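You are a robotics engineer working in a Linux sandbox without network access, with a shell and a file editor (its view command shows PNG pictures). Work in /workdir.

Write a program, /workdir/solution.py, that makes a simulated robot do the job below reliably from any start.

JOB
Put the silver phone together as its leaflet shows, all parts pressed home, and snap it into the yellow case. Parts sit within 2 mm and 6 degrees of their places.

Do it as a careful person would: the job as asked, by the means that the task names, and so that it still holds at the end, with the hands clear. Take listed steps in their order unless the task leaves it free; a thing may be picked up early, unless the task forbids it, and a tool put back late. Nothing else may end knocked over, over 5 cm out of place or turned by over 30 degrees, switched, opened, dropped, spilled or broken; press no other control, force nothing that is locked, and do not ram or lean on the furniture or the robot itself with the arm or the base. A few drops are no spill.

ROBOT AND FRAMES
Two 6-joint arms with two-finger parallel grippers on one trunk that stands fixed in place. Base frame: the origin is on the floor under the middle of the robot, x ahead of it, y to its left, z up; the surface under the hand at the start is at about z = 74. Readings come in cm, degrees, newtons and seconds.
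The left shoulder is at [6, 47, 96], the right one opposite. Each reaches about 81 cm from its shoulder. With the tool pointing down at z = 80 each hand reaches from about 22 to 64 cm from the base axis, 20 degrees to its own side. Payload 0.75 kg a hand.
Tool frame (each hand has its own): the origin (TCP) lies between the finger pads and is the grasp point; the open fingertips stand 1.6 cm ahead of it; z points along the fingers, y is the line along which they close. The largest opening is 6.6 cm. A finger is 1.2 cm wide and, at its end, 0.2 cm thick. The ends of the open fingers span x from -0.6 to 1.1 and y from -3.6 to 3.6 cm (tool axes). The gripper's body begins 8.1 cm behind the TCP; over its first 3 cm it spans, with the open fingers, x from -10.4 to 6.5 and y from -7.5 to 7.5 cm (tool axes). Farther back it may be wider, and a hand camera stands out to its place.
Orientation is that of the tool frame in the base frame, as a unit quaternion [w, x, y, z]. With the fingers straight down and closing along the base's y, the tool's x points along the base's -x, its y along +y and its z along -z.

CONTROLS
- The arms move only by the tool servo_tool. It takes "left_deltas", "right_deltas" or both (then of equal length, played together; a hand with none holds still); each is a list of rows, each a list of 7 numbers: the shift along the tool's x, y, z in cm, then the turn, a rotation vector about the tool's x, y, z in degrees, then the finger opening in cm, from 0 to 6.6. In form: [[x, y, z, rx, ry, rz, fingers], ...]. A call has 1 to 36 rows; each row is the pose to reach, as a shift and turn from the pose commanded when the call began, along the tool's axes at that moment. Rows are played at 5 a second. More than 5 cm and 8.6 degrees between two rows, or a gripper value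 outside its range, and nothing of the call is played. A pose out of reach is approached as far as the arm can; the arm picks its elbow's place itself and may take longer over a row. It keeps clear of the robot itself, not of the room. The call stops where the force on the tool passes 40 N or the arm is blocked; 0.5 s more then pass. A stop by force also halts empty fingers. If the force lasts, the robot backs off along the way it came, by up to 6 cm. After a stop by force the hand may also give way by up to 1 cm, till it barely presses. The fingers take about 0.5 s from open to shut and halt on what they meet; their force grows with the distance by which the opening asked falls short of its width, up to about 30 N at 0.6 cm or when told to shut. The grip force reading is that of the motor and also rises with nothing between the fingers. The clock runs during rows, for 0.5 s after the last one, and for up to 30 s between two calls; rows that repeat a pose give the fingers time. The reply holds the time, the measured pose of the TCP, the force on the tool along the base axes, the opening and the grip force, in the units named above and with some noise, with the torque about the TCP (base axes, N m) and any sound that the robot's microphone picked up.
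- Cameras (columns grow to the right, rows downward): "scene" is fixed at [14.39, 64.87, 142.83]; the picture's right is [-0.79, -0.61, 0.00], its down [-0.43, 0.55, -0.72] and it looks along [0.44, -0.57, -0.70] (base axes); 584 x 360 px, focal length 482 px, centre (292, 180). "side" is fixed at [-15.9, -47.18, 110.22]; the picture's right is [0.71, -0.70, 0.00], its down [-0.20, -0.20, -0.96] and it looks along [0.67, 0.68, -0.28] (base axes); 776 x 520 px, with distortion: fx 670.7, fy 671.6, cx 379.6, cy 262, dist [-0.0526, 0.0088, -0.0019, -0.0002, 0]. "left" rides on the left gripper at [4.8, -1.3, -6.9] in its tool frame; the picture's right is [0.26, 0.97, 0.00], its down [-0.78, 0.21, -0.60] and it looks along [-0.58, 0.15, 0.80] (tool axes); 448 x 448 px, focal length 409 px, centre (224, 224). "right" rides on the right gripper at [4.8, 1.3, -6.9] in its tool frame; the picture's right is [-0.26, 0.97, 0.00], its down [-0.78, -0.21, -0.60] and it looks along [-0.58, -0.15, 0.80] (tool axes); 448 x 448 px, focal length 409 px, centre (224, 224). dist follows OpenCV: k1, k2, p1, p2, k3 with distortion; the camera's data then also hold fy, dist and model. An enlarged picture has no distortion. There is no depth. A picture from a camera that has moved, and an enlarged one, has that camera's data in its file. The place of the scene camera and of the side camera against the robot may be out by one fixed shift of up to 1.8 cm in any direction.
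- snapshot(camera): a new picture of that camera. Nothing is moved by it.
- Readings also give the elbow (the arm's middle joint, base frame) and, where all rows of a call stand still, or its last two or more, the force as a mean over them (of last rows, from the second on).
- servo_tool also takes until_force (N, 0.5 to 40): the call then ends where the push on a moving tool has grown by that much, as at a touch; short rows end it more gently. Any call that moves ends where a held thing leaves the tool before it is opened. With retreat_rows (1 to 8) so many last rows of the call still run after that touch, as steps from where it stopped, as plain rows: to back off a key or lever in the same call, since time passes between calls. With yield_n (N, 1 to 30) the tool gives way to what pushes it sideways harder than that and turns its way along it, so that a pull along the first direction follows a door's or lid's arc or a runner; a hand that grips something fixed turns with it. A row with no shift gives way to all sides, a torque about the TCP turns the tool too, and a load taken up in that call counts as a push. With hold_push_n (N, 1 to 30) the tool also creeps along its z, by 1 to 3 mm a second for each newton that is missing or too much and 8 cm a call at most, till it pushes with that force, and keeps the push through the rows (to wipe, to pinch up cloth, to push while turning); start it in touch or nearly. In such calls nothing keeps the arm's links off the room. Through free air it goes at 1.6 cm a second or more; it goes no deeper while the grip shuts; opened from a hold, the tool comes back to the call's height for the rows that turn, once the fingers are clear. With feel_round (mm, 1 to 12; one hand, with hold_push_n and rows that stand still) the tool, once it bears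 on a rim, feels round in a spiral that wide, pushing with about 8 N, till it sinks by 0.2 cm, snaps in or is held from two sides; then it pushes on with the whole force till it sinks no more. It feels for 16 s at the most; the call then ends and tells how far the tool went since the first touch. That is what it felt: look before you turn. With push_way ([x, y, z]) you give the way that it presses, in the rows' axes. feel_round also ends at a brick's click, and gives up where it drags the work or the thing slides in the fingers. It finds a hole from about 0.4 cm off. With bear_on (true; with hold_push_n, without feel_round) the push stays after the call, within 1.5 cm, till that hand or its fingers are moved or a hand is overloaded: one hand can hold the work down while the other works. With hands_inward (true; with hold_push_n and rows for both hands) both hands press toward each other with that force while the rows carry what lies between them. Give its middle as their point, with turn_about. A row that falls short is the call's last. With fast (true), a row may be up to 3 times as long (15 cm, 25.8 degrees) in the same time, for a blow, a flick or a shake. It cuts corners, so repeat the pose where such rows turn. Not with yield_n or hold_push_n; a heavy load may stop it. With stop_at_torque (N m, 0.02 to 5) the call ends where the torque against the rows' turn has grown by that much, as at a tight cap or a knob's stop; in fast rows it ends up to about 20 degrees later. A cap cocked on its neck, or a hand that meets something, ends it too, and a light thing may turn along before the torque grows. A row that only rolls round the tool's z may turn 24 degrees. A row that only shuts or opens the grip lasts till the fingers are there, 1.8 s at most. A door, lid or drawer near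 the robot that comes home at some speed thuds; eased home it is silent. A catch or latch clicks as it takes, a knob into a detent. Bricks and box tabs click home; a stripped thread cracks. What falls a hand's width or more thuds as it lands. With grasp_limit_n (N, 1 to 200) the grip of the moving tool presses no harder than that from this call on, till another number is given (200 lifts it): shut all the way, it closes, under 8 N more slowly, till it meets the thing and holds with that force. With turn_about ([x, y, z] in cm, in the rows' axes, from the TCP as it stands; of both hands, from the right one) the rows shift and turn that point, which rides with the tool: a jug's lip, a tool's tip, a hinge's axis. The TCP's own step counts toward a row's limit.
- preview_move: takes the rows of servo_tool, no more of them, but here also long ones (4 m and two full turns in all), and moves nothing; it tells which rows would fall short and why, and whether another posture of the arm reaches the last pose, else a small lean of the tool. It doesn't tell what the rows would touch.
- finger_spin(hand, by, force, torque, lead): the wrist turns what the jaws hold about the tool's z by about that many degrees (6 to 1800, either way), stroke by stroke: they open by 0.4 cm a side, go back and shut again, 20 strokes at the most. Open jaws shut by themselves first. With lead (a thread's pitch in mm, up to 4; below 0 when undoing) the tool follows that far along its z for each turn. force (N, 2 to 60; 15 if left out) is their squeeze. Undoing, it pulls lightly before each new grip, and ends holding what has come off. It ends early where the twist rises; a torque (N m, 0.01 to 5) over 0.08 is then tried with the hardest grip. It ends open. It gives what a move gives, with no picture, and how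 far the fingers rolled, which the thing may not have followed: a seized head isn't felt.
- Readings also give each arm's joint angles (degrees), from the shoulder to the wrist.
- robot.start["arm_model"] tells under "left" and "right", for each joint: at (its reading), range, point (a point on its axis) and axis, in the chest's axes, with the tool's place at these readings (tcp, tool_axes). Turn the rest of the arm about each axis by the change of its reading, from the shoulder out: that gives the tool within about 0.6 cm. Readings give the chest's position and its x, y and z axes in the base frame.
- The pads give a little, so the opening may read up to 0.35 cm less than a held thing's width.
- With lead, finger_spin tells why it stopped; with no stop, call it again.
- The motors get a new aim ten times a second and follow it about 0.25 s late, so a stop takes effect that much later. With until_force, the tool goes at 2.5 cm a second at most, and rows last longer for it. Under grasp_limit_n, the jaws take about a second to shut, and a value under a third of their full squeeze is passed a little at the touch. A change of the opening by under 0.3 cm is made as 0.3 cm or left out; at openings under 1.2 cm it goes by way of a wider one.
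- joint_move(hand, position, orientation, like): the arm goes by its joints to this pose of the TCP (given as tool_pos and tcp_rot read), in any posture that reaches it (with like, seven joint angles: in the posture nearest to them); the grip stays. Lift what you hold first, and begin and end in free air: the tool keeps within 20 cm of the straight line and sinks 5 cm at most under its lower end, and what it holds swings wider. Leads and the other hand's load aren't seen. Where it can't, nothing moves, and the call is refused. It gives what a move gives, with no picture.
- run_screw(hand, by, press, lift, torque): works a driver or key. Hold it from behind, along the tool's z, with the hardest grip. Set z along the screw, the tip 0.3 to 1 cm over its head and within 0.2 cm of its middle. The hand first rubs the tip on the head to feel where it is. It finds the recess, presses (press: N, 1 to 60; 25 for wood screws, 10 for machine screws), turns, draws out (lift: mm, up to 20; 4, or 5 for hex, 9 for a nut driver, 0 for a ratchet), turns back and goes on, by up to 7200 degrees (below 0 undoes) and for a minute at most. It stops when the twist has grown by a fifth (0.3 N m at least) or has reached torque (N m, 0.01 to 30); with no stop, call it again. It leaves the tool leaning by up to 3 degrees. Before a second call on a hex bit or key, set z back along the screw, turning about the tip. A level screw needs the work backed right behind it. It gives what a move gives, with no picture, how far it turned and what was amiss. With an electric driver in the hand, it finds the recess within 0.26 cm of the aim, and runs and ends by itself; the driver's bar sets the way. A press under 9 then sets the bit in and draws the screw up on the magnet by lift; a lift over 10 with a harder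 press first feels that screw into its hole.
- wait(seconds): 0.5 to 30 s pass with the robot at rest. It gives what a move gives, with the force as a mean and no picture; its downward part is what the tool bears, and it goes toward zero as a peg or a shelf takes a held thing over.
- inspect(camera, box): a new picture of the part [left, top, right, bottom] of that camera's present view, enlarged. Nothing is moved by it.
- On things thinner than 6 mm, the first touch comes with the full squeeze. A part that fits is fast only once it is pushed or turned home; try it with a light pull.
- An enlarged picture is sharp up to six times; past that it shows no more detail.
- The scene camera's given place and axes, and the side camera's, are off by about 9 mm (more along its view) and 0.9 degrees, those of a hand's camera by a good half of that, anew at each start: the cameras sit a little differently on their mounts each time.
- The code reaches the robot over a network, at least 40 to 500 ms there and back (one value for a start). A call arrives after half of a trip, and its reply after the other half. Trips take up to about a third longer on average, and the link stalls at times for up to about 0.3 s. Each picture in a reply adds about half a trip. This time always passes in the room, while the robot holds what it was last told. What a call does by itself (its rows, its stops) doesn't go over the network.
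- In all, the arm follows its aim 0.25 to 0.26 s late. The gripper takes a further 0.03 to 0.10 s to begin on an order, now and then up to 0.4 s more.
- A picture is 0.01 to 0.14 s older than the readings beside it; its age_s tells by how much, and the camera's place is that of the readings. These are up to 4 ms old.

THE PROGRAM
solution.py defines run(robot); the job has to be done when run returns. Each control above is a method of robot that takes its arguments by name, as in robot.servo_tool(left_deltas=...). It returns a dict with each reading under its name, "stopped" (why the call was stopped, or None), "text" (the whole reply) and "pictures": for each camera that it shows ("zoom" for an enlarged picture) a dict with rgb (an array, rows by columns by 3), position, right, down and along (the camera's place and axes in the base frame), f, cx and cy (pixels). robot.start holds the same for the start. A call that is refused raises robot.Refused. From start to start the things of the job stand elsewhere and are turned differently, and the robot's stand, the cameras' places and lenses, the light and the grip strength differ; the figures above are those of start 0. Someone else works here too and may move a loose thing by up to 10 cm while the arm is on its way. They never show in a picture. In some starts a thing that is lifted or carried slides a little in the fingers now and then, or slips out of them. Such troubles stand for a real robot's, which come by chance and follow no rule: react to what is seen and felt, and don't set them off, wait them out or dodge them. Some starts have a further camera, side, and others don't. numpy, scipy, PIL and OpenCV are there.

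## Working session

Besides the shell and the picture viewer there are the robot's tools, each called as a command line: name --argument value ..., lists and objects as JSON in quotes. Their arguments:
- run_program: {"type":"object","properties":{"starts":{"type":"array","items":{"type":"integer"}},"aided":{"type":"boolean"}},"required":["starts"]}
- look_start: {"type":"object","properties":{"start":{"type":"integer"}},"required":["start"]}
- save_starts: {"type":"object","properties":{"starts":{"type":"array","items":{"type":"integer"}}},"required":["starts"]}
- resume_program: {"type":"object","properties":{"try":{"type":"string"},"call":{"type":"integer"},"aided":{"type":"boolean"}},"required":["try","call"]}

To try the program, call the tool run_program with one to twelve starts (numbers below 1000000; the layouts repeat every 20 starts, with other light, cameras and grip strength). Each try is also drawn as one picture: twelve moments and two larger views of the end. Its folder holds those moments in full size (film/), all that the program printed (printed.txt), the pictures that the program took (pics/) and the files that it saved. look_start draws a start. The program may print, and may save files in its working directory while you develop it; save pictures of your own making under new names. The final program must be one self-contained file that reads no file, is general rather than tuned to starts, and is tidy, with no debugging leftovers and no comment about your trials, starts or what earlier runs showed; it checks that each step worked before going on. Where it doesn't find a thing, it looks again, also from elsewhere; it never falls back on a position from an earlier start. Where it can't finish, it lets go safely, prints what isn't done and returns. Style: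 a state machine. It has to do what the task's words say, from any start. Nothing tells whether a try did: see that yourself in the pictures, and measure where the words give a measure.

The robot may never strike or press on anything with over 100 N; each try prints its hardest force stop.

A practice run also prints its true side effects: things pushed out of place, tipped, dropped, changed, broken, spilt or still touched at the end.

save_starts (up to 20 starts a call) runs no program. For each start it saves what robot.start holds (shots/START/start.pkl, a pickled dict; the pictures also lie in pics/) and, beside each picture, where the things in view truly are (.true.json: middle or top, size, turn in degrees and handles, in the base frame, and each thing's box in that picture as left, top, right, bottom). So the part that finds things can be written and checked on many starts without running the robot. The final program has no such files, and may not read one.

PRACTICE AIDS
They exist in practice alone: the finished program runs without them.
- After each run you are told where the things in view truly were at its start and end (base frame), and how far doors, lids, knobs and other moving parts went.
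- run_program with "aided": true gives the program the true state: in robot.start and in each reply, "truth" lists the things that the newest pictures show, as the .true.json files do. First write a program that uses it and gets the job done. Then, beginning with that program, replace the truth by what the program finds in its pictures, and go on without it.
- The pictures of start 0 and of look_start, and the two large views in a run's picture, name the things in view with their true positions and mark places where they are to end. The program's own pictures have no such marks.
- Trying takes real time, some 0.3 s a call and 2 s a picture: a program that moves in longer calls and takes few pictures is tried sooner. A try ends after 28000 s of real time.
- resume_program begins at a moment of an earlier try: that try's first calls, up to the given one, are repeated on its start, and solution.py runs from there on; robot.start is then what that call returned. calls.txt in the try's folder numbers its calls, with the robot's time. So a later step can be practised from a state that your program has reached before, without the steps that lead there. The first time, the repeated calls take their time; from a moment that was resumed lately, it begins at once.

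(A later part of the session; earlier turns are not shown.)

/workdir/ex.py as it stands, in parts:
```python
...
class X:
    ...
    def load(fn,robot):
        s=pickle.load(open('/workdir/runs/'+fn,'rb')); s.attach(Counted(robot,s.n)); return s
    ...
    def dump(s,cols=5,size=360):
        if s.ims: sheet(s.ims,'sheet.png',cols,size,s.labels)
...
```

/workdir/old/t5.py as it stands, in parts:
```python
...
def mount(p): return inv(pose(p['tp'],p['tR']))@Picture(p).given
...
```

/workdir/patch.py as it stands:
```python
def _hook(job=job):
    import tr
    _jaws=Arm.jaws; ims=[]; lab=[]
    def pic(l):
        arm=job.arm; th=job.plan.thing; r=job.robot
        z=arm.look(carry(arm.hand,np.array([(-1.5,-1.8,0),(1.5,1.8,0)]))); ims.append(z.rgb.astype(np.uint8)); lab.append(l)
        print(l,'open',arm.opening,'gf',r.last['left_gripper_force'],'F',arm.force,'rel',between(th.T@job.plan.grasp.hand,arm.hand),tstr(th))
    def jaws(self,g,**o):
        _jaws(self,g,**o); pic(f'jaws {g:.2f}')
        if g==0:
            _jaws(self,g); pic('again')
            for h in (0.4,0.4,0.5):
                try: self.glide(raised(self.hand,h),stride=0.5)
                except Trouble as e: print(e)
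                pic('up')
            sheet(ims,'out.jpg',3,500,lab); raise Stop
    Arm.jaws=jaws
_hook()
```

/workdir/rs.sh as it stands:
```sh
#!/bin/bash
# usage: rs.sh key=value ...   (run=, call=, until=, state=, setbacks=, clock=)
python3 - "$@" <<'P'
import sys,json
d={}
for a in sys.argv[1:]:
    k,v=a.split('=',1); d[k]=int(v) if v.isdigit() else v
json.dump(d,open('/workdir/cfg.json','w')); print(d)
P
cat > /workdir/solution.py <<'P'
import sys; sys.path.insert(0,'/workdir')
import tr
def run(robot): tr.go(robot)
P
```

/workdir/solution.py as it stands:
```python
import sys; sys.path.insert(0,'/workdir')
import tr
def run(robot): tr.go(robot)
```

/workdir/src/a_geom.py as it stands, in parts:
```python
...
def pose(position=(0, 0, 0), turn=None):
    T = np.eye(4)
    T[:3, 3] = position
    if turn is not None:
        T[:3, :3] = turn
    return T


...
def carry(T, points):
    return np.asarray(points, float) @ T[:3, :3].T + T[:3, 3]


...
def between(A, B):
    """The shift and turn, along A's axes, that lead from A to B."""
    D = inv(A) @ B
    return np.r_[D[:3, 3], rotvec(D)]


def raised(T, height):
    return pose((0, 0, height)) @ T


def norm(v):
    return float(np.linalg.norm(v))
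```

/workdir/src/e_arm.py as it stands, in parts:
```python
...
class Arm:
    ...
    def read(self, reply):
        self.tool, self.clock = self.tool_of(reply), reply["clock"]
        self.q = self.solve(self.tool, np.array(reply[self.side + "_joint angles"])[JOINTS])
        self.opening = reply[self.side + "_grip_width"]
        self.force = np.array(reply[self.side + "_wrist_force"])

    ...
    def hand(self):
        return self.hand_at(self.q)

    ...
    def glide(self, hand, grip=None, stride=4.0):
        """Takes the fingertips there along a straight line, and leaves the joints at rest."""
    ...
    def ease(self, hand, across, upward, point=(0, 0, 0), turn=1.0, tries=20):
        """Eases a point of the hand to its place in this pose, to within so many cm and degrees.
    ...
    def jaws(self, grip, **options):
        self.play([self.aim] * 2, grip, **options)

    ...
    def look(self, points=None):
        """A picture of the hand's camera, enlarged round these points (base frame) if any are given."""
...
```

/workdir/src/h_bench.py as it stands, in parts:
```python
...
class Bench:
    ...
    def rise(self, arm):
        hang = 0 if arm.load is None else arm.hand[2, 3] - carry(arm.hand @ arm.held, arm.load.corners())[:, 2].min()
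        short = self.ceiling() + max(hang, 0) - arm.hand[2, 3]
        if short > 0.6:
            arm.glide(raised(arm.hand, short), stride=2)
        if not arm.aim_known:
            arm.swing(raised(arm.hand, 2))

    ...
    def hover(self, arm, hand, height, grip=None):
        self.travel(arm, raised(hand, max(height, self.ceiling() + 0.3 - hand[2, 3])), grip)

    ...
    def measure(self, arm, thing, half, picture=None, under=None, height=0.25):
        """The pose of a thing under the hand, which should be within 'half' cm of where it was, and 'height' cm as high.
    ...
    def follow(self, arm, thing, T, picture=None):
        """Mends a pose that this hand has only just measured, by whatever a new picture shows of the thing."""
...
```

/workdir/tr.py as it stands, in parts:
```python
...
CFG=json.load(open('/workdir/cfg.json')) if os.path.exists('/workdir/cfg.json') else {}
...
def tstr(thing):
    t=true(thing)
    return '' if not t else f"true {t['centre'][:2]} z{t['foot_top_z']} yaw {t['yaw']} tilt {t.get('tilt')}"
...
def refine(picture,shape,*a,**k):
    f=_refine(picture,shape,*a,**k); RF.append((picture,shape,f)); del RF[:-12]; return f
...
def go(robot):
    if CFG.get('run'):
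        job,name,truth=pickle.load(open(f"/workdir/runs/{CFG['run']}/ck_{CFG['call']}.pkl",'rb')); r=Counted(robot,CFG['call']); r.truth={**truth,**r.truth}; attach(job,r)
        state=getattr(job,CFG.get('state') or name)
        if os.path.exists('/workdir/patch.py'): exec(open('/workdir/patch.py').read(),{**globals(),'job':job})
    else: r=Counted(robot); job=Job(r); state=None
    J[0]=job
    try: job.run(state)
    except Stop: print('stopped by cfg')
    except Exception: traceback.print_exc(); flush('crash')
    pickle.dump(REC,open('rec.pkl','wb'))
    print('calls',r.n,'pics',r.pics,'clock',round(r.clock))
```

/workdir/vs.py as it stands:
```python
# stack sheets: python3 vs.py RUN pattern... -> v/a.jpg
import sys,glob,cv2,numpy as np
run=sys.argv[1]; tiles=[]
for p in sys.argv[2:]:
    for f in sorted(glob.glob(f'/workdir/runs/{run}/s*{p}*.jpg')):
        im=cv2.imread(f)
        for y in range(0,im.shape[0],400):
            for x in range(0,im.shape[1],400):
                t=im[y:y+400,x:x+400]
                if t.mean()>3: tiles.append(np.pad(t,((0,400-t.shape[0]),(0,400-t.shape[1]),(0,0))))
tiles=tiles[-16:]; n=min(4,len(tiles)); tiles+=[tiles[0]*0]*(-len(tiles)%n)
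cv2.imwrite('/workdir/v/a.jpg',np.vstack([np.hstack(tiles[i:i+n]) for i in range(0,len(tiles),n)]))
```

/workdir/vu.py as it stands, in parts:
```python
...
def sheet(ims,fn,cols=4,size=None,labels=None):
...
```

resume_program --try "040_start3" --call 135 --aided true

```text
start 3: the program ran to its end; ended at 193 s after 14 calls; force stops 0; side effects: none; picture: runs/043_start3/film.png
truly, at the start (base frame, cm): yellow phone case middle [51.4, -5.6, 74.4], turned -43.0 degrees; earpiece speaker middle [33.5, 21.8, 75.5], turned 16.0 degrees; square loudspeaker middle [40.1, -29.4, 75.5], turned -98.0 degrees; vibration motor middle [40.5, -34.9, 75.5], turned -6.0 degrees; silver phone frame middle [37.8, -6.8, 74.3], turned -90.0 degrees; green logic board middle [44.1, 13.9, 75.4], turned -74.0 degrees; steel shield lid middle [44.0, 19.6, 75.4], turned -60.0 degrees; camera module middle [42.2, 24.3, 75.5], turned -83.0 degrees; blue charging board middle [39.7, -23.9, 75.5], turned -78.0 degrees; slim red battery middle [40.9, 8.8, 74.6], turned 12.0 degrees; black touch screen middle [48.6, -28.8, 75.4], turned -89.0 degrees; square parts board middle [39.1, 17.7, 74.6], turned -74.0 degrees; square parts board middle [45.1, -29.0, 74.6], turned -86.0 degrees; smartphone leaflet middle [73.3, -6.6, 87.3], turned -98.0 degrees; blue silicone pad middle [42.0, -63.8, 75.4], turned -88.0 degrees; green plug middle [47.2, 42.1, 74.5], turned -90.0 degrees
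truly, at the end (base frame, cm): yellow phone case middle [51.4, -5.6, 74.4], turned -43.0 degrees; earpiece speaker middle [33.5, 21.8, 75.5], turned 16.0 degrees; square loudspeaker middle [40.1, -29.4, 75.5], turned -98.0 degrees; vibration motor middle [40.5, -34.9, 75.5], turned -6.0 degrees; silver phone frame middle [28.6, -1.6, 74.3], turned -90.0 degrees; green logic board middle [28.6, 1.3, 74.3], turned -90.0 degrees; steel shield lid middle [44.0, 19.6, 75.4], turned -60.0 degrees; camera module middle [42.2, 24.3, 75.5], turned -83.0 degrees; blue charging board middle [39.7, -23.9, 75.5], turned -78.0 degrees; slim red battery middle [40.9, 8.8, 74.6], turned 12.0 degrees; black touch screen middle [48.6, -28.8, 75.4], turned -89.0 degrees; square parts board middle [39.1, 17.7, 74.6], turned -74.0 degrees; green lead middle [35.9, 45.5, 74.2]; square parts board middle [45.1, -29.0, 74.6], turned -86.0 degrees; smartphone leaflet middle [73.3, -6.6, 87.3], turned -98.0 degrees; blue silicone pad middle [42.0, -63.8, 75.4], turned -88.0 degrees
Pressed home: logic board
Traceback (most recent call last):
  File "/workdir/tr.py", line 120, in go
    try: job.run(state)
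         ~~~~~~~^^^^^^^
  File "/workdir/src/j_job.py", line 27, in run
    state = state()
  File "/workdir/tr.py", line 104, in g
    try: return f(self)
                ~^^^^^^
  File "/workdir/src/j_job.py", line 93, in grasp
    arm.jaws(grasp.width + 0.4)
    ~~~~~~~~^^^^^^^^^^^^^^^^^^^
  File "<string>", line 9, in jaws
  File "<string>", line 7, in pic
KeyError: 'left_gripper_force'
calls 149 pics 4 clock 193
```

View /workdir/runs/043_start3/out.jpg

```text
The path /workdir/runs/043_start3/out.jpg does not exist. Please provide a valid path.
```

```bash
cd /workdir && python3 - <<'E'
s=open('patch.py').read()
s=s.replace("        z=arm.look(","        gf=r.last.get('left_gripper_force'); z=arm.look(").replace("r.last['left_gripper_force']","gf")
open('patch.py','w').write(s)
E
```

```text
(no output)
```

resume_program --try "040_start3" --call 135 --aided true

```text
start 3: the program ran to its end; ended at 198 s after 22 calls; force stops 0; side effects: sp shield is still touched; sp shield does not stay where it was left; picture: runs/044_start3/film.png
truly, at the start (base frame, cm): yellow phone case middle [51.4, -5.6, 74.4], turned -43.0 degrees; earpiece speaker middle [33.5, 21.8, 75.5], turned 16.0 degrees; square loudspeaker middle [40.1, -29.4, 75.5], turned -98.0 degrees; vibration motor middle [40.5, -34.9, 75.5], turned -6.0 degrees; silver phone frame middle [37.8, -6.8, 74.3], turned -90.0 degrees; green logic board middle [44.1, 13.9, 75.4], turned -74.0 degrees; steel shield lid middle [44.0, 19.6, 75.4], turned -60.0 degrees; camera module middle [42.2, 24.3, 75.5], turned -83.0 degrees; blue charging board middle [39.7, -23.9, 75.5], turned -78.0 degrees; slim red battery middle [40.9, 8.8, 74.6], turned 12.0 degrees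; black touch screen middle [48.6, -28.8, 75.4], turned -89.0 degrees; square parts board middle [39.1, 17.7, 74.6], turned -74.0 degrees; square parts board middle [45.1, -29.0, 74.6], turned -86.0 degrees; smartphone leaflet middle [73.3, -6.6, 87.3], turned -98.0 degrees; blue silicone pad middle [42.0, -63.8, 75.4], turned -88.0 degrees; green plug middle [47.2, 42.1, 74.5], turned -90.0 degrees
truly, at the end (base frame, cm): yellow phone case middle [51.4, -5.6, 74.4], turned -43.0 degrees; earpiece speaker middle [33.5, 21.8, 75.5], turned 16.0 degrees; square loudspeaker middle [40.1, -29.4, 75.5], turned -98.0 degrees; vibration motor middle [40.5, -34.9, 75.5], turned -6.0 degrees; silver phone frame middle [28.6, -1.6, 74.3], turned -90.0 degrees; green logic board middle [28.6, 1.3, 74.3], turned -90.0 degrees; steel shield lid middle [43.8, 19.7, 76.2], turned -60.0 degrees; camera module middle [42.2, 24.3, 75.5], turned -83.0 degrees; blue charging board middle [39.7, -23.9, 75.5], turned -78.0 degrees; slim red battery middle [40.9, 8.8, 74.6], turned 12.0 degrees; black touch screen middle [48.6, -28.8, 75.4], turned -89.0 degrees; square parts board middle [39.1, 17.7, 74.6], turned -74.0 degrees; green plug middle [47.2, 42.1, 74.5], turned -90.0 degrees; green lead middle [35.9, 45.5, 74.2]; square parts board middle [45.1, -29.0, 74.6], turned -86.0 degrees; smartphone leaflet middle [73.3, -6.6, 87.3], turned -98.0 degrees
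Pressed home: logic board
jaws 2.30 open 2.43 gf 0.0 F [-3.2  2.  -0.7] rel [-0.03  0.05  0.    0.44 -0.33 -0.15] true [44.0, 19.6] z[75.3, 75.4] yaw -60.0 tilt 0
jaws 0.00 open 1.86 gf 7.7 F [ 4.6 -3.6 -0.1] rel [-0.07 -0.04  0.    0.58 -0.41 -0.15] true [44.0, 19.6] z[75.3, 75.4] yaw -60.0 tilt 0
again open 1.86 gf 7.6 F [ 4.  -3.6  0.3] rel [-0.07 -0.03  0.01  0.58 -0.41 -0.16] true [44.0, 19.6] z[75.3, 75.4] yaw -60.0 tilt 0
up open 1.79 gf 9.1 F [ 4.6 -3.6 -1.4] rel [-0.07  0.01 -0.22  0.47 -0.44 -0.01] true [43.9, 19.6] z[75.4, 75.7] yaw -60.0 tilt 5
up open 1.79 gf 9.0 F [ 2.  -1.9 -1.1] rel [-0.06  0.06 -0.47  0.48 -0.43 -0.01] true [43.9, 19.7] z[75.6, 75.9] yaw -60.0 tilt 6
up open 1.79 gf 9.4 F [ 6.  -4.2 -1.4] rel [-0.03  0.11 -0.88  0.48 -0.43 -0.14] true [43.8, 19.7] z[76.0, 76.3] yaw -60.0 tilt 6
stopped by cfg
calls 157 pics 9 clock 198
```

View /workdir/runs/044_start3/out.jpg

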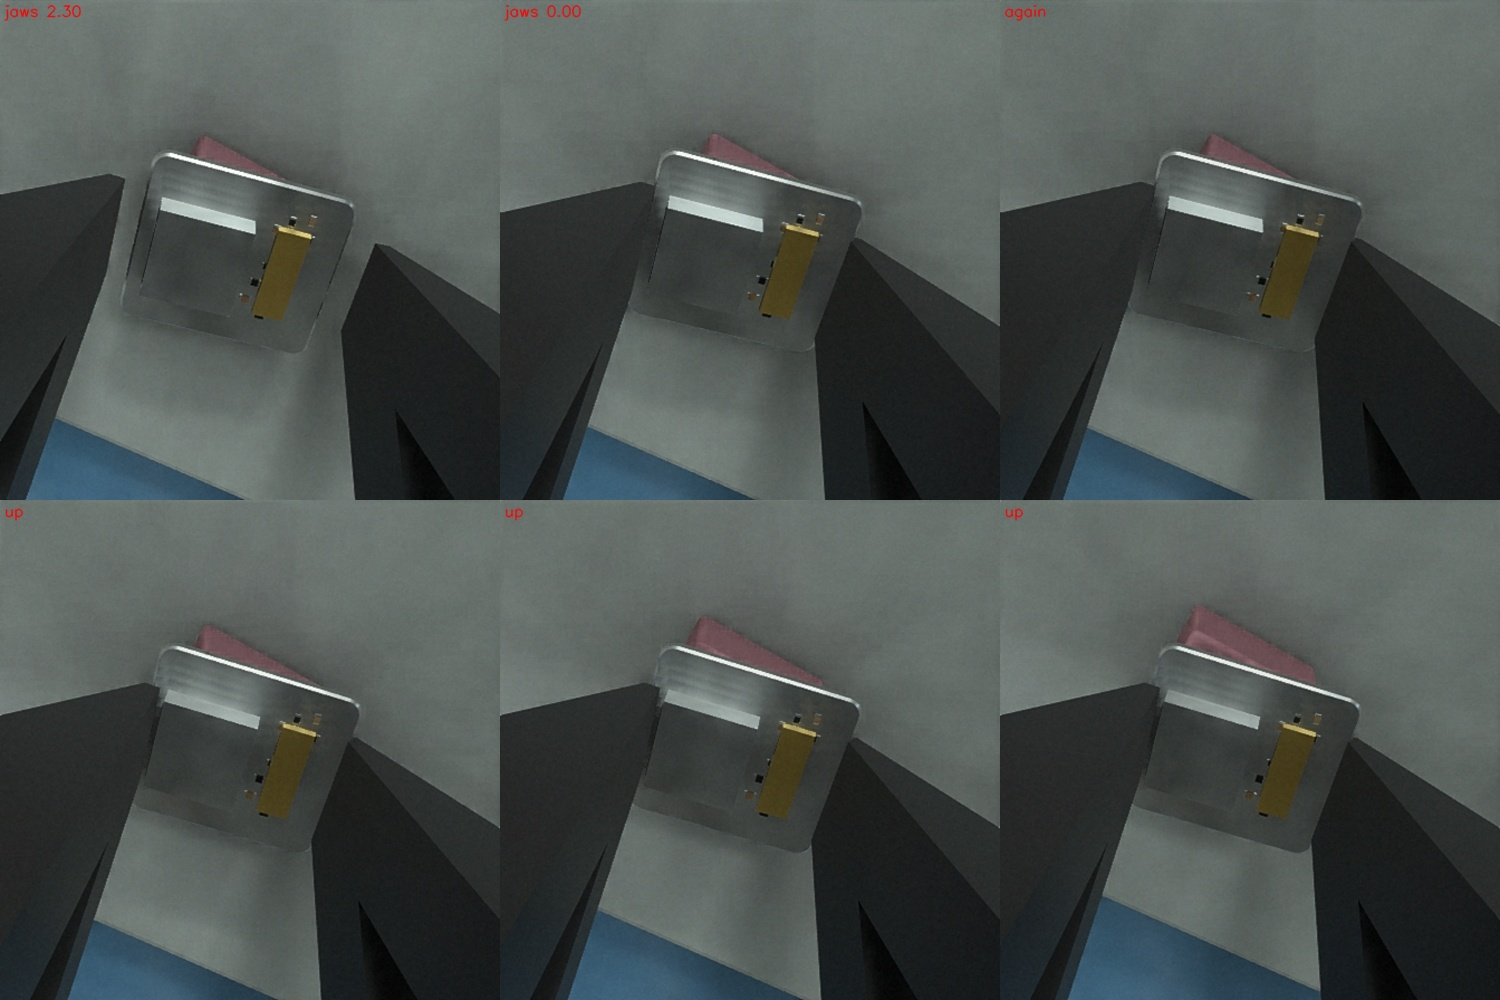

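```bash
cd /workdir && cat > x1.py <<'E'
from dev import *
import glob
for d in sorted(glob.glob('runs/040_start*')):
    R=pickle.load(open(d+'/rec.pkl','rb')); o=[]
    for a,b,c in zip(R,R[1:],R[2:]):
        if a['who']=='jaws' and b['who']=='jaws' and b['load']:
            y=b['tool'][:3,1]; sh=np.array([6,47 if b['side']=='left' else -47]); r=b['tool'][:2,3]-sh; r/=norm(r)
            o.append(f"{b['load'][:4]} dF{(b['force']-a['force'])@y:.1f} dz{(b['force']-a['force'])[2]:.1f} dy{between(a['tool'],b['tool'])[1]:.2f} rad{abs(r@y[:2]):.1f}")
    print(d[5:],' | '.join(o))
E
python3 x1.py
```

```text
040_start0 fram dF0.9 dz1.6 dy-0.01 rad0.7 | logi dF2.1 dz1.1 dy-0.05 rad0.8
040_start1 batt dF1.6 dz0.5 dy0.01 rad1.0 | fram dF-3.6 dz-1.3 dy0.05 rad0.7 | logi dF-3.7 dz0.7 dy0.04 rad0.5 | shie dF1.9 dz1.0 dy0.00 rad0.6 | shie dF-7.0 dz0.9 dy-0.06 rad0.6 | shie dF0.9 dz0.2 dy-0.04 rad0.8
040_start11 batt dF-2.6 dz-0.3 dy-0.01 rad0.8 | fram dF1.2 dz3.3 dy0.02 rad0.3 | logi dF1.2 dz0.2 dy0.00 rad0.3 | shie dF-2.6 dz0.3 dy0.00 rad0.9 | earp dF1.1 dz1.2 dy0.02 rad0.1 | came dF-3.3 dz0.8 dy-0.09 rad1.0 | char dF1.1 dz1.2 dy0.00 rad0.6 | char dF0.9 dz0.4 dy-0.00 rad0.6
040_start3 fram dF4.0 dz0.7 dy-0.01 rad0.6 | logi dF-6.5 dz0.4 dy-0.03 rad0.8 | shie dF-0.2 dz0.5 dy-0.02 rad0.9 | shie dF5.2 dz0.3 dy-0.01 rad0.9 | shie dF-0.2 dz1.9 dy-0.03 rad0.9
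040_start8 fram dF0.3 dz0.0 dy-0.00 rad0.8 | logi dF-1.8 dz2.0 dy-0.07 rad0.5 | shie dF-1.5 dz0.6 dy-0.05 rad0.6 | earp dF0.8 dz0.6 dy-0.01 rad0.3 | came dF-4.0 dz-0.1 dy0.01 rad1.0 | char dF1.0 dz1.9 dy-0.00 rad1.0 | moto dF0.7 dz0.7 dy-0.08 rad0.4 | spea dF-2.4 dz1.9 dy0.03 rad0.9 | batt dF-1.1 dz3.2 dy0.02 rad0.9 | scre dF-0.4 dz0.2 dy0.01 rad0.9 | case dF-0.0 dz1.0 dy0.00 rad0.7 | fram dF-1.7 dz0.3 dy-0.01 rad0.3
040_start9 
```

```bash
cd /workdir && cat > patch.py <<'E'
def _hook(job=job):
    import tr
    def grasp(self):
        bench, arm, thing, grasp = self.bench, self.arm, self.plan.thing, self.plan.grasp; ims=[]; lab=[]; r=self.robot
        def pic(l):
            z=arm.look(carry(arm.hand,np.array([(-1.2,-1.4,0),(1.2,1.4,0)]))); ims.append(z.rgb.astype(np.uint8)); lab.append(l); return z
        bench.hover(arm, thing.T @ grasp.hand, 3, 4.5); T0=T=bench.measure(arm,thing,2)
        for depth,sq in CFG['exp']:
            H=pose((0,0,depth+0.08))@grasp.hand; over=lambda h:T@pose((0,0,h))@H
            arm.glide(over(1.0),grasp.opening,1.2); T=bench.measure(arm,thing,0.6,height=0.12)
            arm.glide(over(0.05),stride=0.5); arm.ease(over(0),0.1,0.03,turn=2,tries=12); T=bench.follow(arm,thing,T)
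            rel=carry(inv(T),arm.hand[:3,3]); t0=tstr(thing)
            arm.jaws(grasp.width+0.4); arm.jaws(0,grasp_limit_n=sq); o=arm.opening; pic(f'{depth} shut'); held=inv(arm.hand)@T
            msg=''
            try: arm.glide(over(1.5),stride=0.8)
            except Trouble as e: msg=str(e)[:60]
            z=pic(f'{depth} up'); f=refine(z,thing.shape,inv(arm.mount)@held,(.3,.3,.2,5,5,3),.25)
            print(depth,sq,'rel',rel,'open',o,arm.opening,'moved',between(held,arm.mount@f.T),tstr(thing),msg)
            if msg: arm.jaws(grasp.opening); bench.rise(arm); continue
            held=arm.mount@f.T; back=raised(T0,0.08)@inv(held); back=pose(back[:3,3],over(0)[:3,:3])
            arm.glide(raised(back,0.1),stride=0.5); arm.ease(back,0.06,0.05,turn=2); arm.jaws(grasp.width+0.5); arm.glide(raised(back,1.2),stride=0.8)
        sheet(ims,'out.jpg',4,400,lab); raise Stop
    Job.grasp=grasp
_hook()
E
./rs.sh run=040_start3 call=135; python3 - <<'E'
import json; d=json.load(open('/workdir/cfg.json')); d['exp']=[(-0.2,10),(-0.3,10),(-0.14,10),(-0.2,20),(-0.08,20),(-0.03,10)]; json.dump(d,open('/workdir/cfg.json','w'))
E
```

```text
{'run': '040_start3', 'call': 135}
```

resume_program --try "040_start3" --call 135 --aided true

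```text
start 3: the program ran to its end; ended at 364 s after 152 calls; force stops 0; side effects: none; picture: runs/045_start3/film.png
truly, at the start (base frame, cm): yellow phone case middle [51.4, -5.6, 74.4], turned -43.0 degrees; earpiece speaker middle [33.5, 21.8, 75.5], turned 16.0 degrees; square loudspeaker middle [40.1, -29.4, 75.5], turned -98.0 degrees; vibration motor middle [40.5, -34.9, 75.5], turned -6.0 degrees; silver phone frame middle [37.8, -6.8, 74.3], turned -90.0 degrees; green logic board middle [44.1, 13.9, 75.4], turned -74.0 degrees; steel shield lid middle [44.0, 19.6, 75.4], turned -60.0 degrees; camera module middle [42.2, 24.3, 75.5], turned -83.0 degrees; blue charging board middle [39.7, -23.9, 75.5], turned -78.0 degrees; slim red battery middle [40.9, 8.8, 74.6], turned 12.0 degrees; black touch screen middle [48.6, -28.8, 75.4], turned -89.0 degrees; square parts board middle [39.1, 17.7, 74.6], turned -74.0 degrees; square parts board middle [45.1, -29.0, 74.6], turned -86.0 degrees; smartphone leaflet middle [73.3, -6.6, 87.3], turned -98.0 degrees; blue silicone pad middle [42.0, -63.8, 75.4], turned -88.0 degrees; green plug middle [47.2, 42.1, 74.5], turned -90.0 degrees
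truly, at the end (base frame, cm): yellow phone case middle [51.4, -5.6, 74.4], turned -43.0 degrees; earpiece speaker middle [33.5, 21.9, 75.5], turned 16.0 degrees; square loudspeaker middle [40.1, -29.4, 75.5], turned -98.0 degrees; vibration motor middle [40.5, -34.9, 75.5], turned -6.0 degrees; silver phone frame middle [28.6, -1.6, 74.3], turned -90.0 degrees; green logic board middle [28.6, 1.3, 74.3], turned -90.0 degrees; steel shield lid middle [43.7, 19.8, 75.4], turned -59.0 degrees; camera module middle [42.1, 24.4, 75.5], turned -82.0 degrees; blue charging board middle [39.7, -23.9, 75.5], turned -78.0 degrees; slim red battery middle [40.9, 8.7, 74.6], turned 12.0 degrees; black touch screen middle [48.6, -28.8, 75.4], turned -89.0 degrees; square parts board middle [39.1, 17.8, 74.6], turned -74.0 degrees; green plug middle [47.2, 42.1, 74.5], turned -90.0 degrees; green lead middle [35.9, 45.5, 74.2]; green plug middle [47.2, 48.9, 74.5], turned -90.0 degrees; square parts board middle [45.1, -29.0, 74.6], turned -86.0 degrees
Pressed home: logic board
-0.2 10 rel [-0.04  0.07 -0.2 ] open 1.86 1.86 moved [-0.02 -0.05 -0.02 -1.23  0.43  0.32] true [43.7, 19.7] z[76.5, 76.7] yaw -60.0 tilt 1 
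-0.3 10 rel [ 0.03  0.03 -0.3 ] open 1.82 1.82 moved [-0.06 -0.01 -0.02 -1.42  0.3   0.48] true [43.8, 19.8] z[76.5, 76.6] yaw -60.0 tilt 0 
-0.14 10 rel [ 0.08 -0.06 -0.1 ] open 1.86 1.86 moved [-0.02  0.02 -0.01 -1.74  0.7   0.33] true [43.8, 19.8] z[76.6, 76.7] yaw -60.0 tilt 1 
-0.2 20 rel [-0.19 -0.   -0.3 ] open 1.82 1.82 moved [-0.12  0.05 -0.04 -1.56  0.37  0.48] true [43.7, 19.7] z[76.6, 76.8] yaw -60.0 tilt 1 
-0.08 20 rel [ 0.02  0.   -0.07] open 1.82 0.0 moved [ 0.06 -0.08  0.02 -0.04 -0.92  1.13] true [43.8, 19.7] z[75.3, 75.4] yaw -59.0 tilt 0 stopped in row 3 (left hand): the held thing left the tool; 
-0.03 10 rel [ 0.07  0.06 -0.02] open 1.82 0.0 moved [ 0.18  0.    0.   -0.1  -1.24  0.05] true [43.7, 19.8] z[75.3, 75.4] yaw -59.0 tilt 0 stopped in row 4 (left hand): the held thing left the tool; 
stopped by cfg
calls 287 pics 25 clock 364
```

```bash
cd /workdir; echo > patch.py; grep -A42 "CHOOSE frame" runs/040_start8/log.txt | cut -c1-210 | head -66; python3 vs.py 040_start8 04[6-9]*_frame
```

```text
[457] t=644 CHOOSE frame
  plan case right turn -90 at [ 6.55 -0.    0.52] lean 24 cost 1.70 site (39.00,-13.00,74.00) yaw -131.5 tilt 0.0 cpu 0.4
[457] t=644 GRASP frame
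  [459] see case s0.97 v0.36 (55.05,-4.55,73.90) yaw -92.0 tilt 2.0 moved [-0.03  0.04 -0.12  0.27 -1.12 -0.54] true [54.5, -4.5] z[74.0, 74.9] yaw -92.0 tilt 0
  [461] see case s0.95 v0.27 (54.99,-4.58,74.05) yaw -91.6 tilt 2.6 moved [ 0.02 -0.06  0.15 -0.07  1.66  0.44] true [54.5, -4.5] z[74.0, 74.9] yaw -92.0 tilt 0
  [461] ease 0 calls [ 0.03 -0.08 -0.13  0.42] -> [ 0.03 -0.08 -0.13  0.42] 0.0
  [462] ease 0 calls [ 0.08  0.06 -0.02 -0.07] -> [ 0.08  0.06 -0.02 -0.07] 0.0
  [463] follow case s0.87 v0.23 [-0.   -0.   -0.   -0.13 -0.11  0.02]
  [468] held s1.00 v0.14 moved [ 0.01 -0.06  0.    0.37  0.08 -0.11] opening 0.14 (54.88,-4.84,77.71) yaw -92.0 tilt 2.4 true [54.4, -4.8] z[77.6, 78.6] yaw -92.0 tilt 0
[468] t=659 LOWER frame
  [470] held s1.00 v0.14 moved [ 0.   -0.    0.    0.09  0.04 -0.02] opening 0.14 (38.92,-13.03,77.34) yaw -131.6 tilt 0.1 true [38.4, -13.0] z[77.1, 78.4] yaw -132.0 tilt 2
  [474] ease 2 calls [ 0.1   0.08 -0.2  -0.26] -> [ 0.04  0.14 -0.05 -0.07] 0.0
  [479] see case s1.00 v0.38 (38.95,-13.18,73.90) yaw -131.8 tilt 0.1 moved [ 0.17  0.08 -0.1  -0.01 -0.09 -0.3 ] true [38.5, -13.2] z[74.0, 74.9] yaw -132.0 tilt 0
[479] t=674 CHOOSE frame
  plan frame right turn 180 at [ 1.2 -0.   0.2] lean 0 cost 0.53 seat cpu 0.0
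[479] t=674 SIZE_UP frame
  [482] see case s0.87 v0.77 (39.05,-13.11,73.90) yaw -131.8 tilt 0.1 moved [-0.12  0.03 -0.09  0.07 -0.   -0.02] true [38.5, -13.2] z[74.0, 74.9] yaw -132.0 tilt 0
[482] t=680 GRASP frame
  [484] see frame s1.00 v0.78 (34.31,0.35,74.01) yaw -100.0 tilt 0.2 moved [ 0.06 -0.12 -0.   -0.1  -0.11 -0.23] true [33.9, 0.4] z[74.0, 74.6] yaw -99.0 tilt 0
  [486] see frame s1.00 v0.80 (34.34,0.32,74.00) yaw -100.0 tilt 0.2 moved [ 0.04  0.   -0.01 -0.19 -0.01 -0.03] true [33.9, 0.4] z[74.0, 74.6] yaw -99.0 tilt 0
  [487] ease 1 calls [ 0.18 -0.01 -0.06  0.03] -> [ 0.01  0.06 -0.08  0.03] 0.0
  [491] ease 3 calls [ 0.11  0.08 -0.01 -0.04] -> [-0.1  -0.06  0.01 -0.03] 0.026317092077562165
  [492] follow frame s0.99 v0.80 [-0.   -0.02 -0.01 -0.11  0.04  0.03]
  [497] held s0.97 v0.73 moved [-0.15 -0.02 -0.01  0.12  0.51  0.08] opening 5.83 (34.14,0.11,77.54) yaw -99.9 tilt 0.9 true [33.7, 0.2] z[77.5, 78.2] yaw -98.0 tilt 1
[497] t=698 LOWER frame
  [499] see case s0.81 v0.29 (39.60,-13.09,73.66) yaw -131.5 tilt 0.1 moved [-0.42  0.4  -0.32  0.02 -0.08  0.27] true [38.5, -13.2] z[74.0, 74.9] yaw -132.0 tilt 0
  [501] held s0.97 v0.73 moved [-0.   -0.    0.    0.02 -0.08 -0.04] opening 5.83 (39.41,-13.21,77.64) yaw -131.7 tilt 0.6 true [38.9, -13.1] z[77.6, 78.4] yaw -130.0 tilt 1
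  [504] held s0.98 v0.73 moved [-0.04 -0.01  0.03  0.31  0.27 -0.24] opening 5.83 (39.54,-13.11,74.90) yaw -131.6 tilt 0.5 true [39.0, -13.1] z[74.8, 75.6] yaw -130.0 tilt 1
  [524] ease 20 calls [ 0.06  0.01 -0.29 -0.11] -> [ 0.01 -0.04 -0.24 -0.  ] inf
  [525] held s0.97 v0.73 moved [ 0.02  0.02  0.05  0.71 -0.63 -0.43] opening 5.83 (39.59,-13.08,74.90) yaw -132.0 tilt 0.8 true [39.1, -13.0] z[74.8, 75.6] yaw -130.0 tilt 1
  [545] ease 20 calls [ 0.01 -0.02 -0.29 -0.43] -> [-0.08 -0.03 -0.29 -0.02] inf
  [546] held s0.98 v0.73 moved [ 0.01 -0.   -0.01 -0.31 -1.21  0.  ] opening 5.83 (39.68,-13.07,74.89) yaw -131.6 tilt 0.2 true [39.1, -13.0] z[74.9, 75.6] yaw -130.0 tilt 0
  [566] ease 20 calls [-0.07 -0.02 -0.28 -0.03] -> [-0.07 -0.09 -0.3  -0.02] inf
  [567] held s0.97 v0.73 moved [ 0.01 -0.   -0.01 -0.34 -1.05 -0.03] opening 5.83 (39.66,-13.01,74.91) yaw -131.6 tilt 0.3 true [39.1, -13.0] z[74.9, 75.6] yaw -130.0 tilt 0
  [587] ease 20 calls [-0.06 -0.09 -0.3  -0.07] -> [-0.05 -0.05 -0.32 -0.04] inf
  TROUBLE the phone won't come to rest over its seat
[587] t=824 BACK_OFF frame
[588] t=825 LOWER frame
  [590] see case s0.82 v0.26 (39.80,-13.07,73.35) yaw -130.4 tilt 2.5 moved [-0.16  0.16 -0.33 -1.03  2.52  1.39] true [38.5, -13.1] z[74.0, 74.9] yaw -132.0 tilt 0
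  [592] held s1.00 v0.72 moved [ 0.03  0.01 -0.02 -0.45 -0.3   0.1 ] opening 5.83 (39.39,-13.21,77.75) yaw -131.2 tilt 0.9 true [38.9, -13.1] z[77.6, 78.5] yaw -130.0 tilt 1
  [595] held s1.00 v0.73 moved [-0.03 -0.01  0.01  0.08  0.03 -0.19] opening 5.83 (39.65,-13.13,74.92) yaw -131.9 tilt 0.2 true [39.1, -13.1] z[74.9, 75.6] yaw -130.0 tilt 1
  [615] ease 20 calls [-0.05  0.04 -0.31 -0.39] -> [-0.05 -0.05 -0.3   0.07] inf
  [616] held s0.99 v0.72 moved [ 0.    0.   -0.01  0.04 -0.9  -0.07] opening 5.83 (39.65,-13.05,74.90) yaw -131.5 tilt 0.2 true [39.1, -13.0] z[74.9, 75.6] yaw -130.0 tilt 0
  [636] ease 20 calls [-0.05 -0.05 -0.29  0.01] -> [-0.05 -0.06 -0.3   0.06] inf
  [637] held s0.98 v0.72 moved [ 0.    0.   -0.02 -0.27 -1.09 -0.01] opening 5.83 (39.66,-13.04,74.89) yaw -131.5 tilt 0.3 true [39.1, -13.0] z[74.9, 75.6] yaw -130.0 tilt 0
  [657] ease 20 calls [-0.05 -0.06 -0.28  0.03] -> [-0.04 -0.07 -0.32 -0.09] inf
  [658] held s0.98 v0.73 moved [ 0.   -0.   -0.01 -0.11 -0.83 -0.05] opening 5.83 (39.64,-13.03,74.91) yaw -131.7 tilt 0.3 true [39.1, -13.0] z[74.9, 75.5] yaw -130.0 tilt 0
  [678] ease 20 calls [-0.04 -0.07 -0.3  -0.14] -> [-0.05 -0.05 -0.26  0.02] inf
  TROUBLE the phone won't come to rest over its seat
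[678] t=951 BACK_OFF frame
[679] t=952 LOWER frame
  [681] see case s0.82 v0.25 (39.81,-12.59,72.98) yaw -135.3 tilt 4.9 moved [-0.33 -0.29 -0.31  3.37  1.27 -4.55] true [38.6, -13.1] z[74.0, 74.9] yaw -132.0 tilt 0
  [683] held s0.99 v0.72 moved [ 0.04  0.01  0.07  0.7   0.49 -0.03] opening 5.83 (39.63,-12.60,78.08) yaw -135.6 tilt 5.4 true [39.1, -12.5] z[77.4, 79.4] yaw -134.0 tilt 6
  [686] held s0.97 v0.72 moved [ 0.01 -0.   -0.08 -0.08 -3.3   0.02] opening 5.83 (39.72,-12.49,75.09) yaw -134.9 tilt 2.4 true [39.2, -12.4] z[74.9, 76.0] yaw -133.0 tilt 3
  [706] ease 20 calls [ 0.08 -0.11 -0.71  0.49] -> [-0.31 -0.27 -0.84 -0.54] inf
  [707] held s0.94 v0.72 moved [-0.01 -0.   -0.1  -0.27 -4.11 -0.03] opening 5.83 (40.13,-12.32,75.11) yaw -135.8 tilt 2.3 true [39.5, -12.3] z[74.9, 76.0] yaw -134.0 tilt 2
```

View /workdir/v/a.jpg

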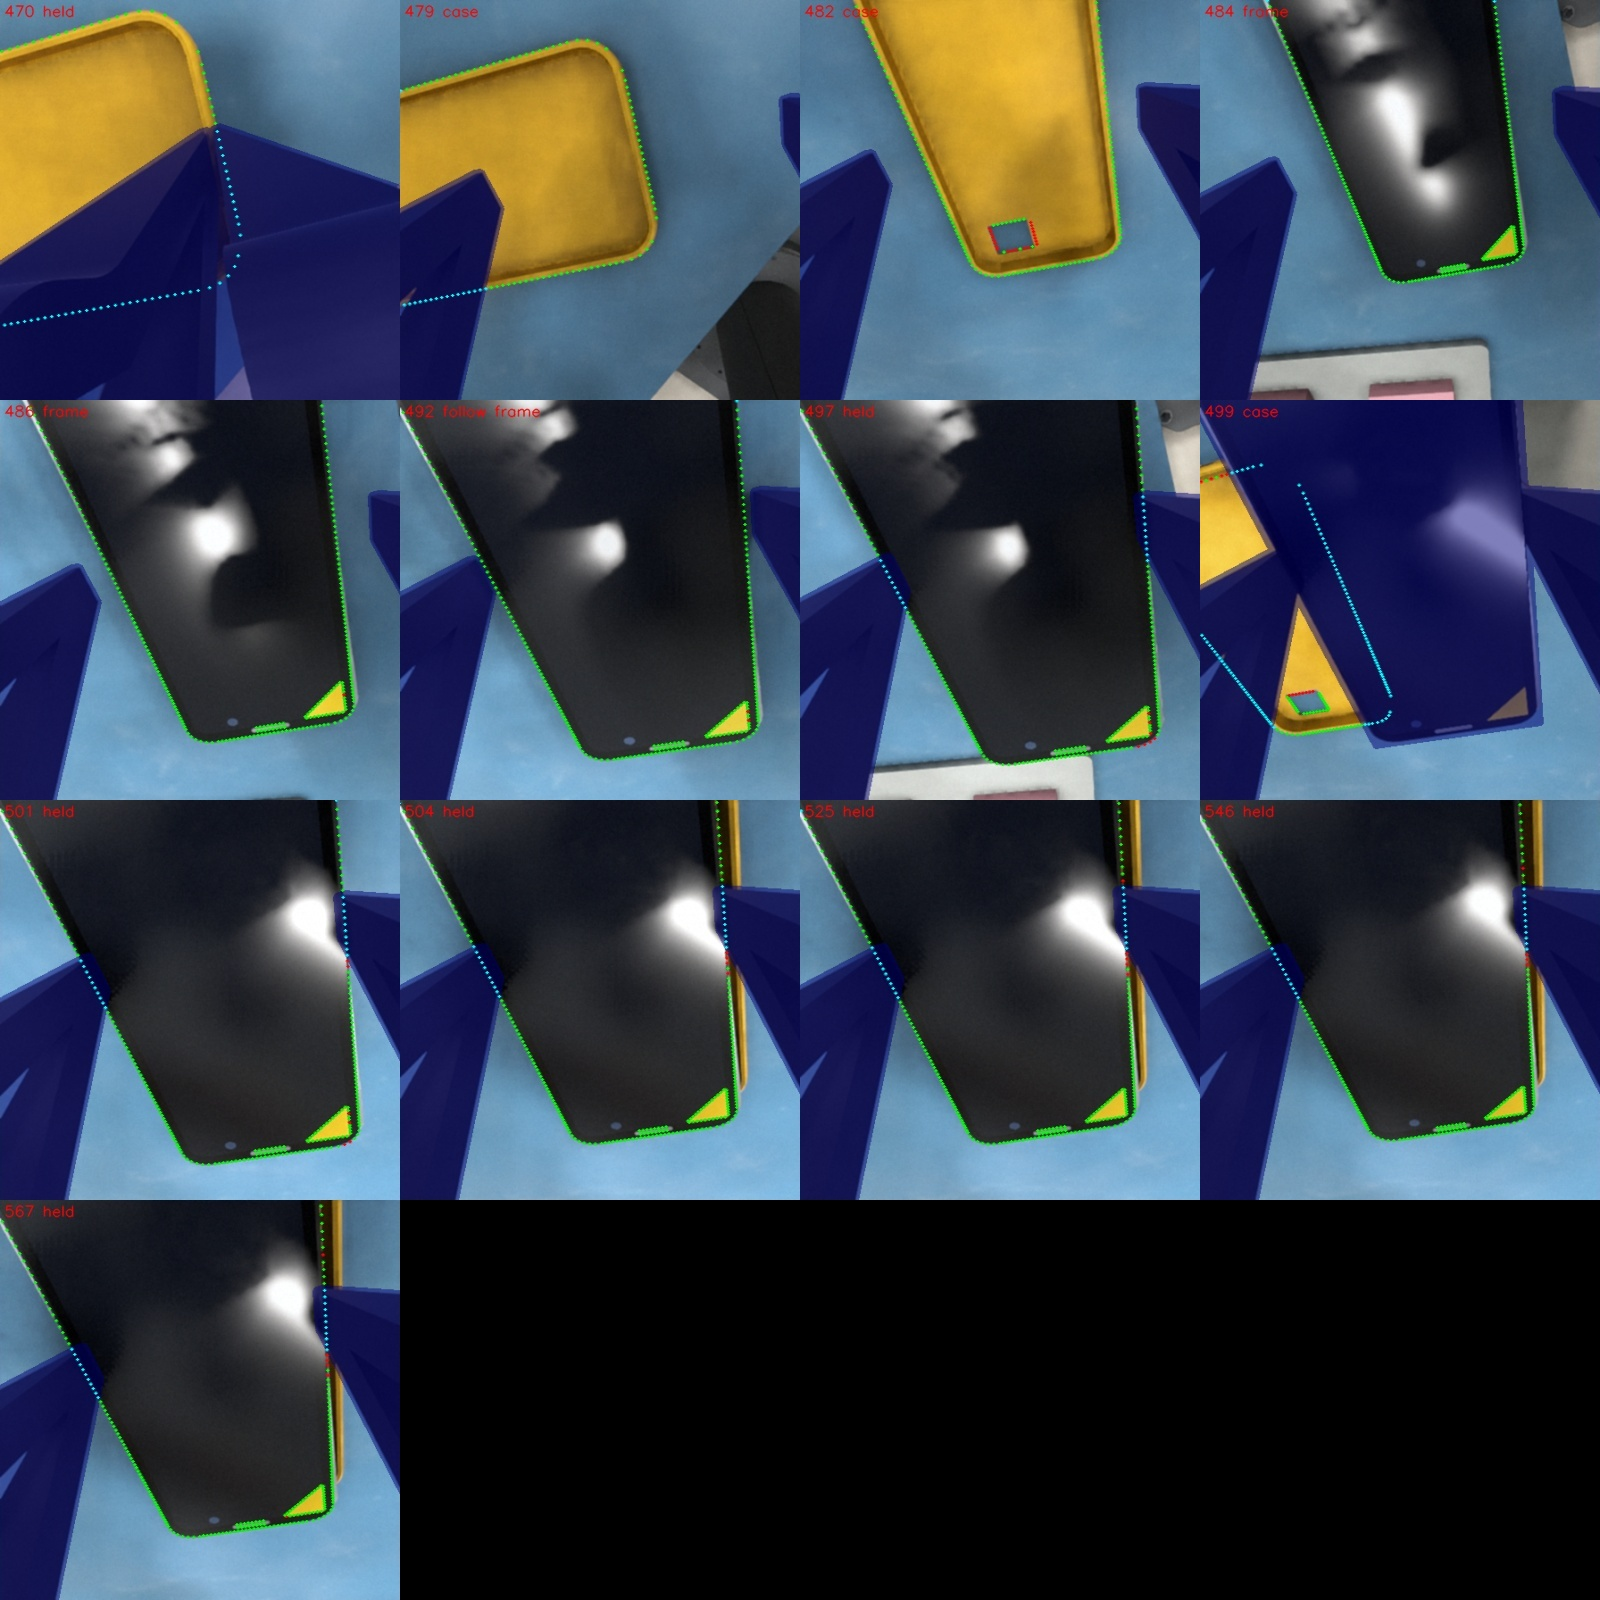

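```bash
cd /workdir && grep -A48 "CHOOSE screen" runs/040_start8/log.txt | cut -c1-200 | head -44; python3 vs.py 040_start8 _screen
```

```text
[414] t=583 CHOOSE screen
  plan screen right turn 180 at [ 1.2  -0.    0.03] lean 0 cost 0.75 seat cpu 0.0
[414] t=583 SIZE_UP screen
  [416] see frame s0.90 v0.67 (34.40,0.36,74.04) yaw -99.8 tilt 0.2 moved [ 0.03 -0.01  0.03 -0.01 -0.22  0.26] true [34.0, 0.4] z[74.0, 74.6] yaw -100.0 tilt 0
[416] t=587 GRASP screen
  [418] see screen s1.00 v0.78 (52.88,-28.97,75.25) yaw -85.6 tilt 0.3 moved [-0.02 -0.13 -0.04 -0.09 -0.25 -0.07] true [52.4, -28.8] z[75.3, 75.6] yaw -85.0 tilt 0
  [420] see screen s1.00 v0.80 (52.86,-28.97,75.25) yaw -85.6 tilt 0.3 moved [-0.01 -0.04 -0.04 -0.14 -0.18 -0.01] true [52.4, -28.8] z[75.3, 75.6] yaw -85.0 tilt 0
  [420] ease 0 calls [-0.04  0.02 -0.2   0.17] -> [-0.04  0.02 -0.2   0.17] 0.0
  [425] ease 4 calls [ 0.08  0.05 -0.06  0.19] -> [-0.03  0.01 -0.02 -0.13] 0.11445140741251691
  [426] follow screen s1.00 v0.81 [-0.    0.03 -0.04 -0.06  0.04 -0.01]
  [431] held s1.00 v0.73 moved [-0.01  0.01  0.01  0.31  0.04 -0.11] opening 5.72 (52.80,-29.03,77.77) yaw -85.7 tilt 0.7 true [52.2, -28.9] z[77.8, 78.2] yaw -86.0 tilt 0
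[431] t=606 LOWER screen
  [433] see frame s0.80 v0.34 (34.45,0.41,74.00) yaw -99.7 tilt 0.2 moved [-0.05  0.01 -0.01 -0.1   0.14  0.06] true [34.0, 0.4] z[74.0, 74.6] yaw -100.0 tilt 0
  [435] held s1.00 v0.73 moved [ 0.  0. -0. -0.  0.  0.] opening 5.72 (34.26,0.28,77.78) yaw -99.7 tilt 0.4 true [33.8, 0.3] z[77.8, 78.2] yaw -100.0 tilt 0
  [438] held s1.00 v0.73 moved [-0.01  0.    0.01 -0.04 -0.08 -0.21] opening 5.72 (34.35,0.31,74.72) yaw -99.9 tilt 0.5 true [33.9, 0.4] z[74.7, 75.1] yaw -100.0 tilt 1
  [439] ease 1 calls [ 0.05  0.06  0.08 -0.08] -> [ 0.05 -0.02  0.06 -0.08] 0.08441805887080989
[441] t=620 CHECK screen
  [444] see screen s1.00 v0.72 (34.29,0.39,74.65) yaw -100.2 tilt 0.3 moved [ 0.03 -0.14 -0.05 -0.04 -0.26 -0.35] true [33.9, 0.4] z[74.7, 75.0] yaw -100.0 tilt 0
[444] t=623 PRESS screen
  [448] ease 1 calls [ 0.01  0.04 -0.34  0.03] -> [0.02 0.03 0.05 0.03] 0.05206632630060426
  [450] bear 5 [-0.1   0.06  0.11] low 0.09 [ 1.9  3.  12.9]
  [452] bear 14.0 [-0.1   0.03  0.11] low 0.06 [ 3.8  6.6 19.6]
  [453] heard: snap
  [454] bear 21.0 [-0.17 -0.06  0.01] low -0.04 [-0.6 -1.  23.8]
[455] t=642 CHECK screen
  [457] see screen s1.00 v0.73 (34.33,0.34,74.54) yaw -100.0 tilt 0.2 moved [ 0.07 -0.09 -0.04 -0.13 -0.05 -0.24] true [33.9, 0.4] z[74.6, 74.8] yaw -100.0 tilt 0
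[457] t=644 NEXT_STEP screen
[457] t=644 CHOOSE frame
  plan case right turn -90 at [ 6.55 -0.    0.52] lean 24 cost 1.70 site (39.00,-13.00,74.00) yaw -131.5 tilt 0.0 cpu 0.4
[457] t=644 GRASP frame
  [459] see case s0.97 v0.36 (55.05,-4.55,73.90) yaw -92.0 tilt 2.0 moved [-0.03  0.04 -0.12  0.27 -1.12 -0.54] true [54.5, -4.5] z[74.0, 74.9] yaw -92.0 tilt 0
  [461] see case s0.95 v0.27 (54.99,-4.58,74.05) yaw -91.6 tilt 2.6 moved [ 0.02 -0.06  0.15 -0.07  1.66  0.44] true [54.5, -4.5] z[74.0, 74.9] yaw -92.0 tilt 0
  [461] ease 0 calls [ 0.03 -0.08 -0.13  0.42] -> [ 0.03 -0.08 -0.13  0.42] 0.0
  [462] ease 0 calls [ 0.08  0.06 -0.02 -0.07] -> [ 0.08  0.06 -0.02 -0.07] 0.0
  [463] follow case s0.87 v0.23 [-0.   -0.   -0.   -0.13 -0.11  0.02]
  [468] held s1.00 v0.14 moved [ 0.01 -0.06  0.    0.37  0.08 -0.11] opening 0.14 (54.88,-4.84,77.71) yaw -92.0 tilt 2.4 true [54.4, -4.8] z[77.6, 78.6] yaw -92.0 tilt 0
[468] t=659 LOWER frame
  [470] held s1.00 v0.14 moved [ 0.   -0.    0.    0.09  0.04 -0.02] opening 0.14 (38.92,-13.03,77.34) yaw -131.6 tilt 0.1 true [38.4, -13.0] z[77.1, 78.4] yaw -132.0 tilt 2
  [474] ease 2 calls [ 0.1   0.08 -0.2  -0.26] -> [ 0.04  0.14 -0.05 -0.07] 0.0
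  [479] see case s1.00 v0.38 (38.95,-13.18,73.90) yaw -131.8 tilt 0.1 moved [ 0.17  0.08 -0.1  -0.01 -0.09 -0.3 ] true [38.5, -13.2] z[74.0, 74.9] yaw -132.0 tilt 0
[479] t=674 CHOOSE frame
  plan frame right turn 180 at [ 1.2 -0.   0.2] lean 0 cost 0.53 seat cpu 0.0
[479] t=674 SIZE_UP frame
  [482] see case s0.87 v0.77 (39.05,-13.11,73.90) yaw -131.8 tilt 0.1 moved [-0.12  0.03 -0.09  0.07 -0.   -0.02] true [38.5, -13.2] z[74.0, 74.9] yaw -132.0 tilt 0
```

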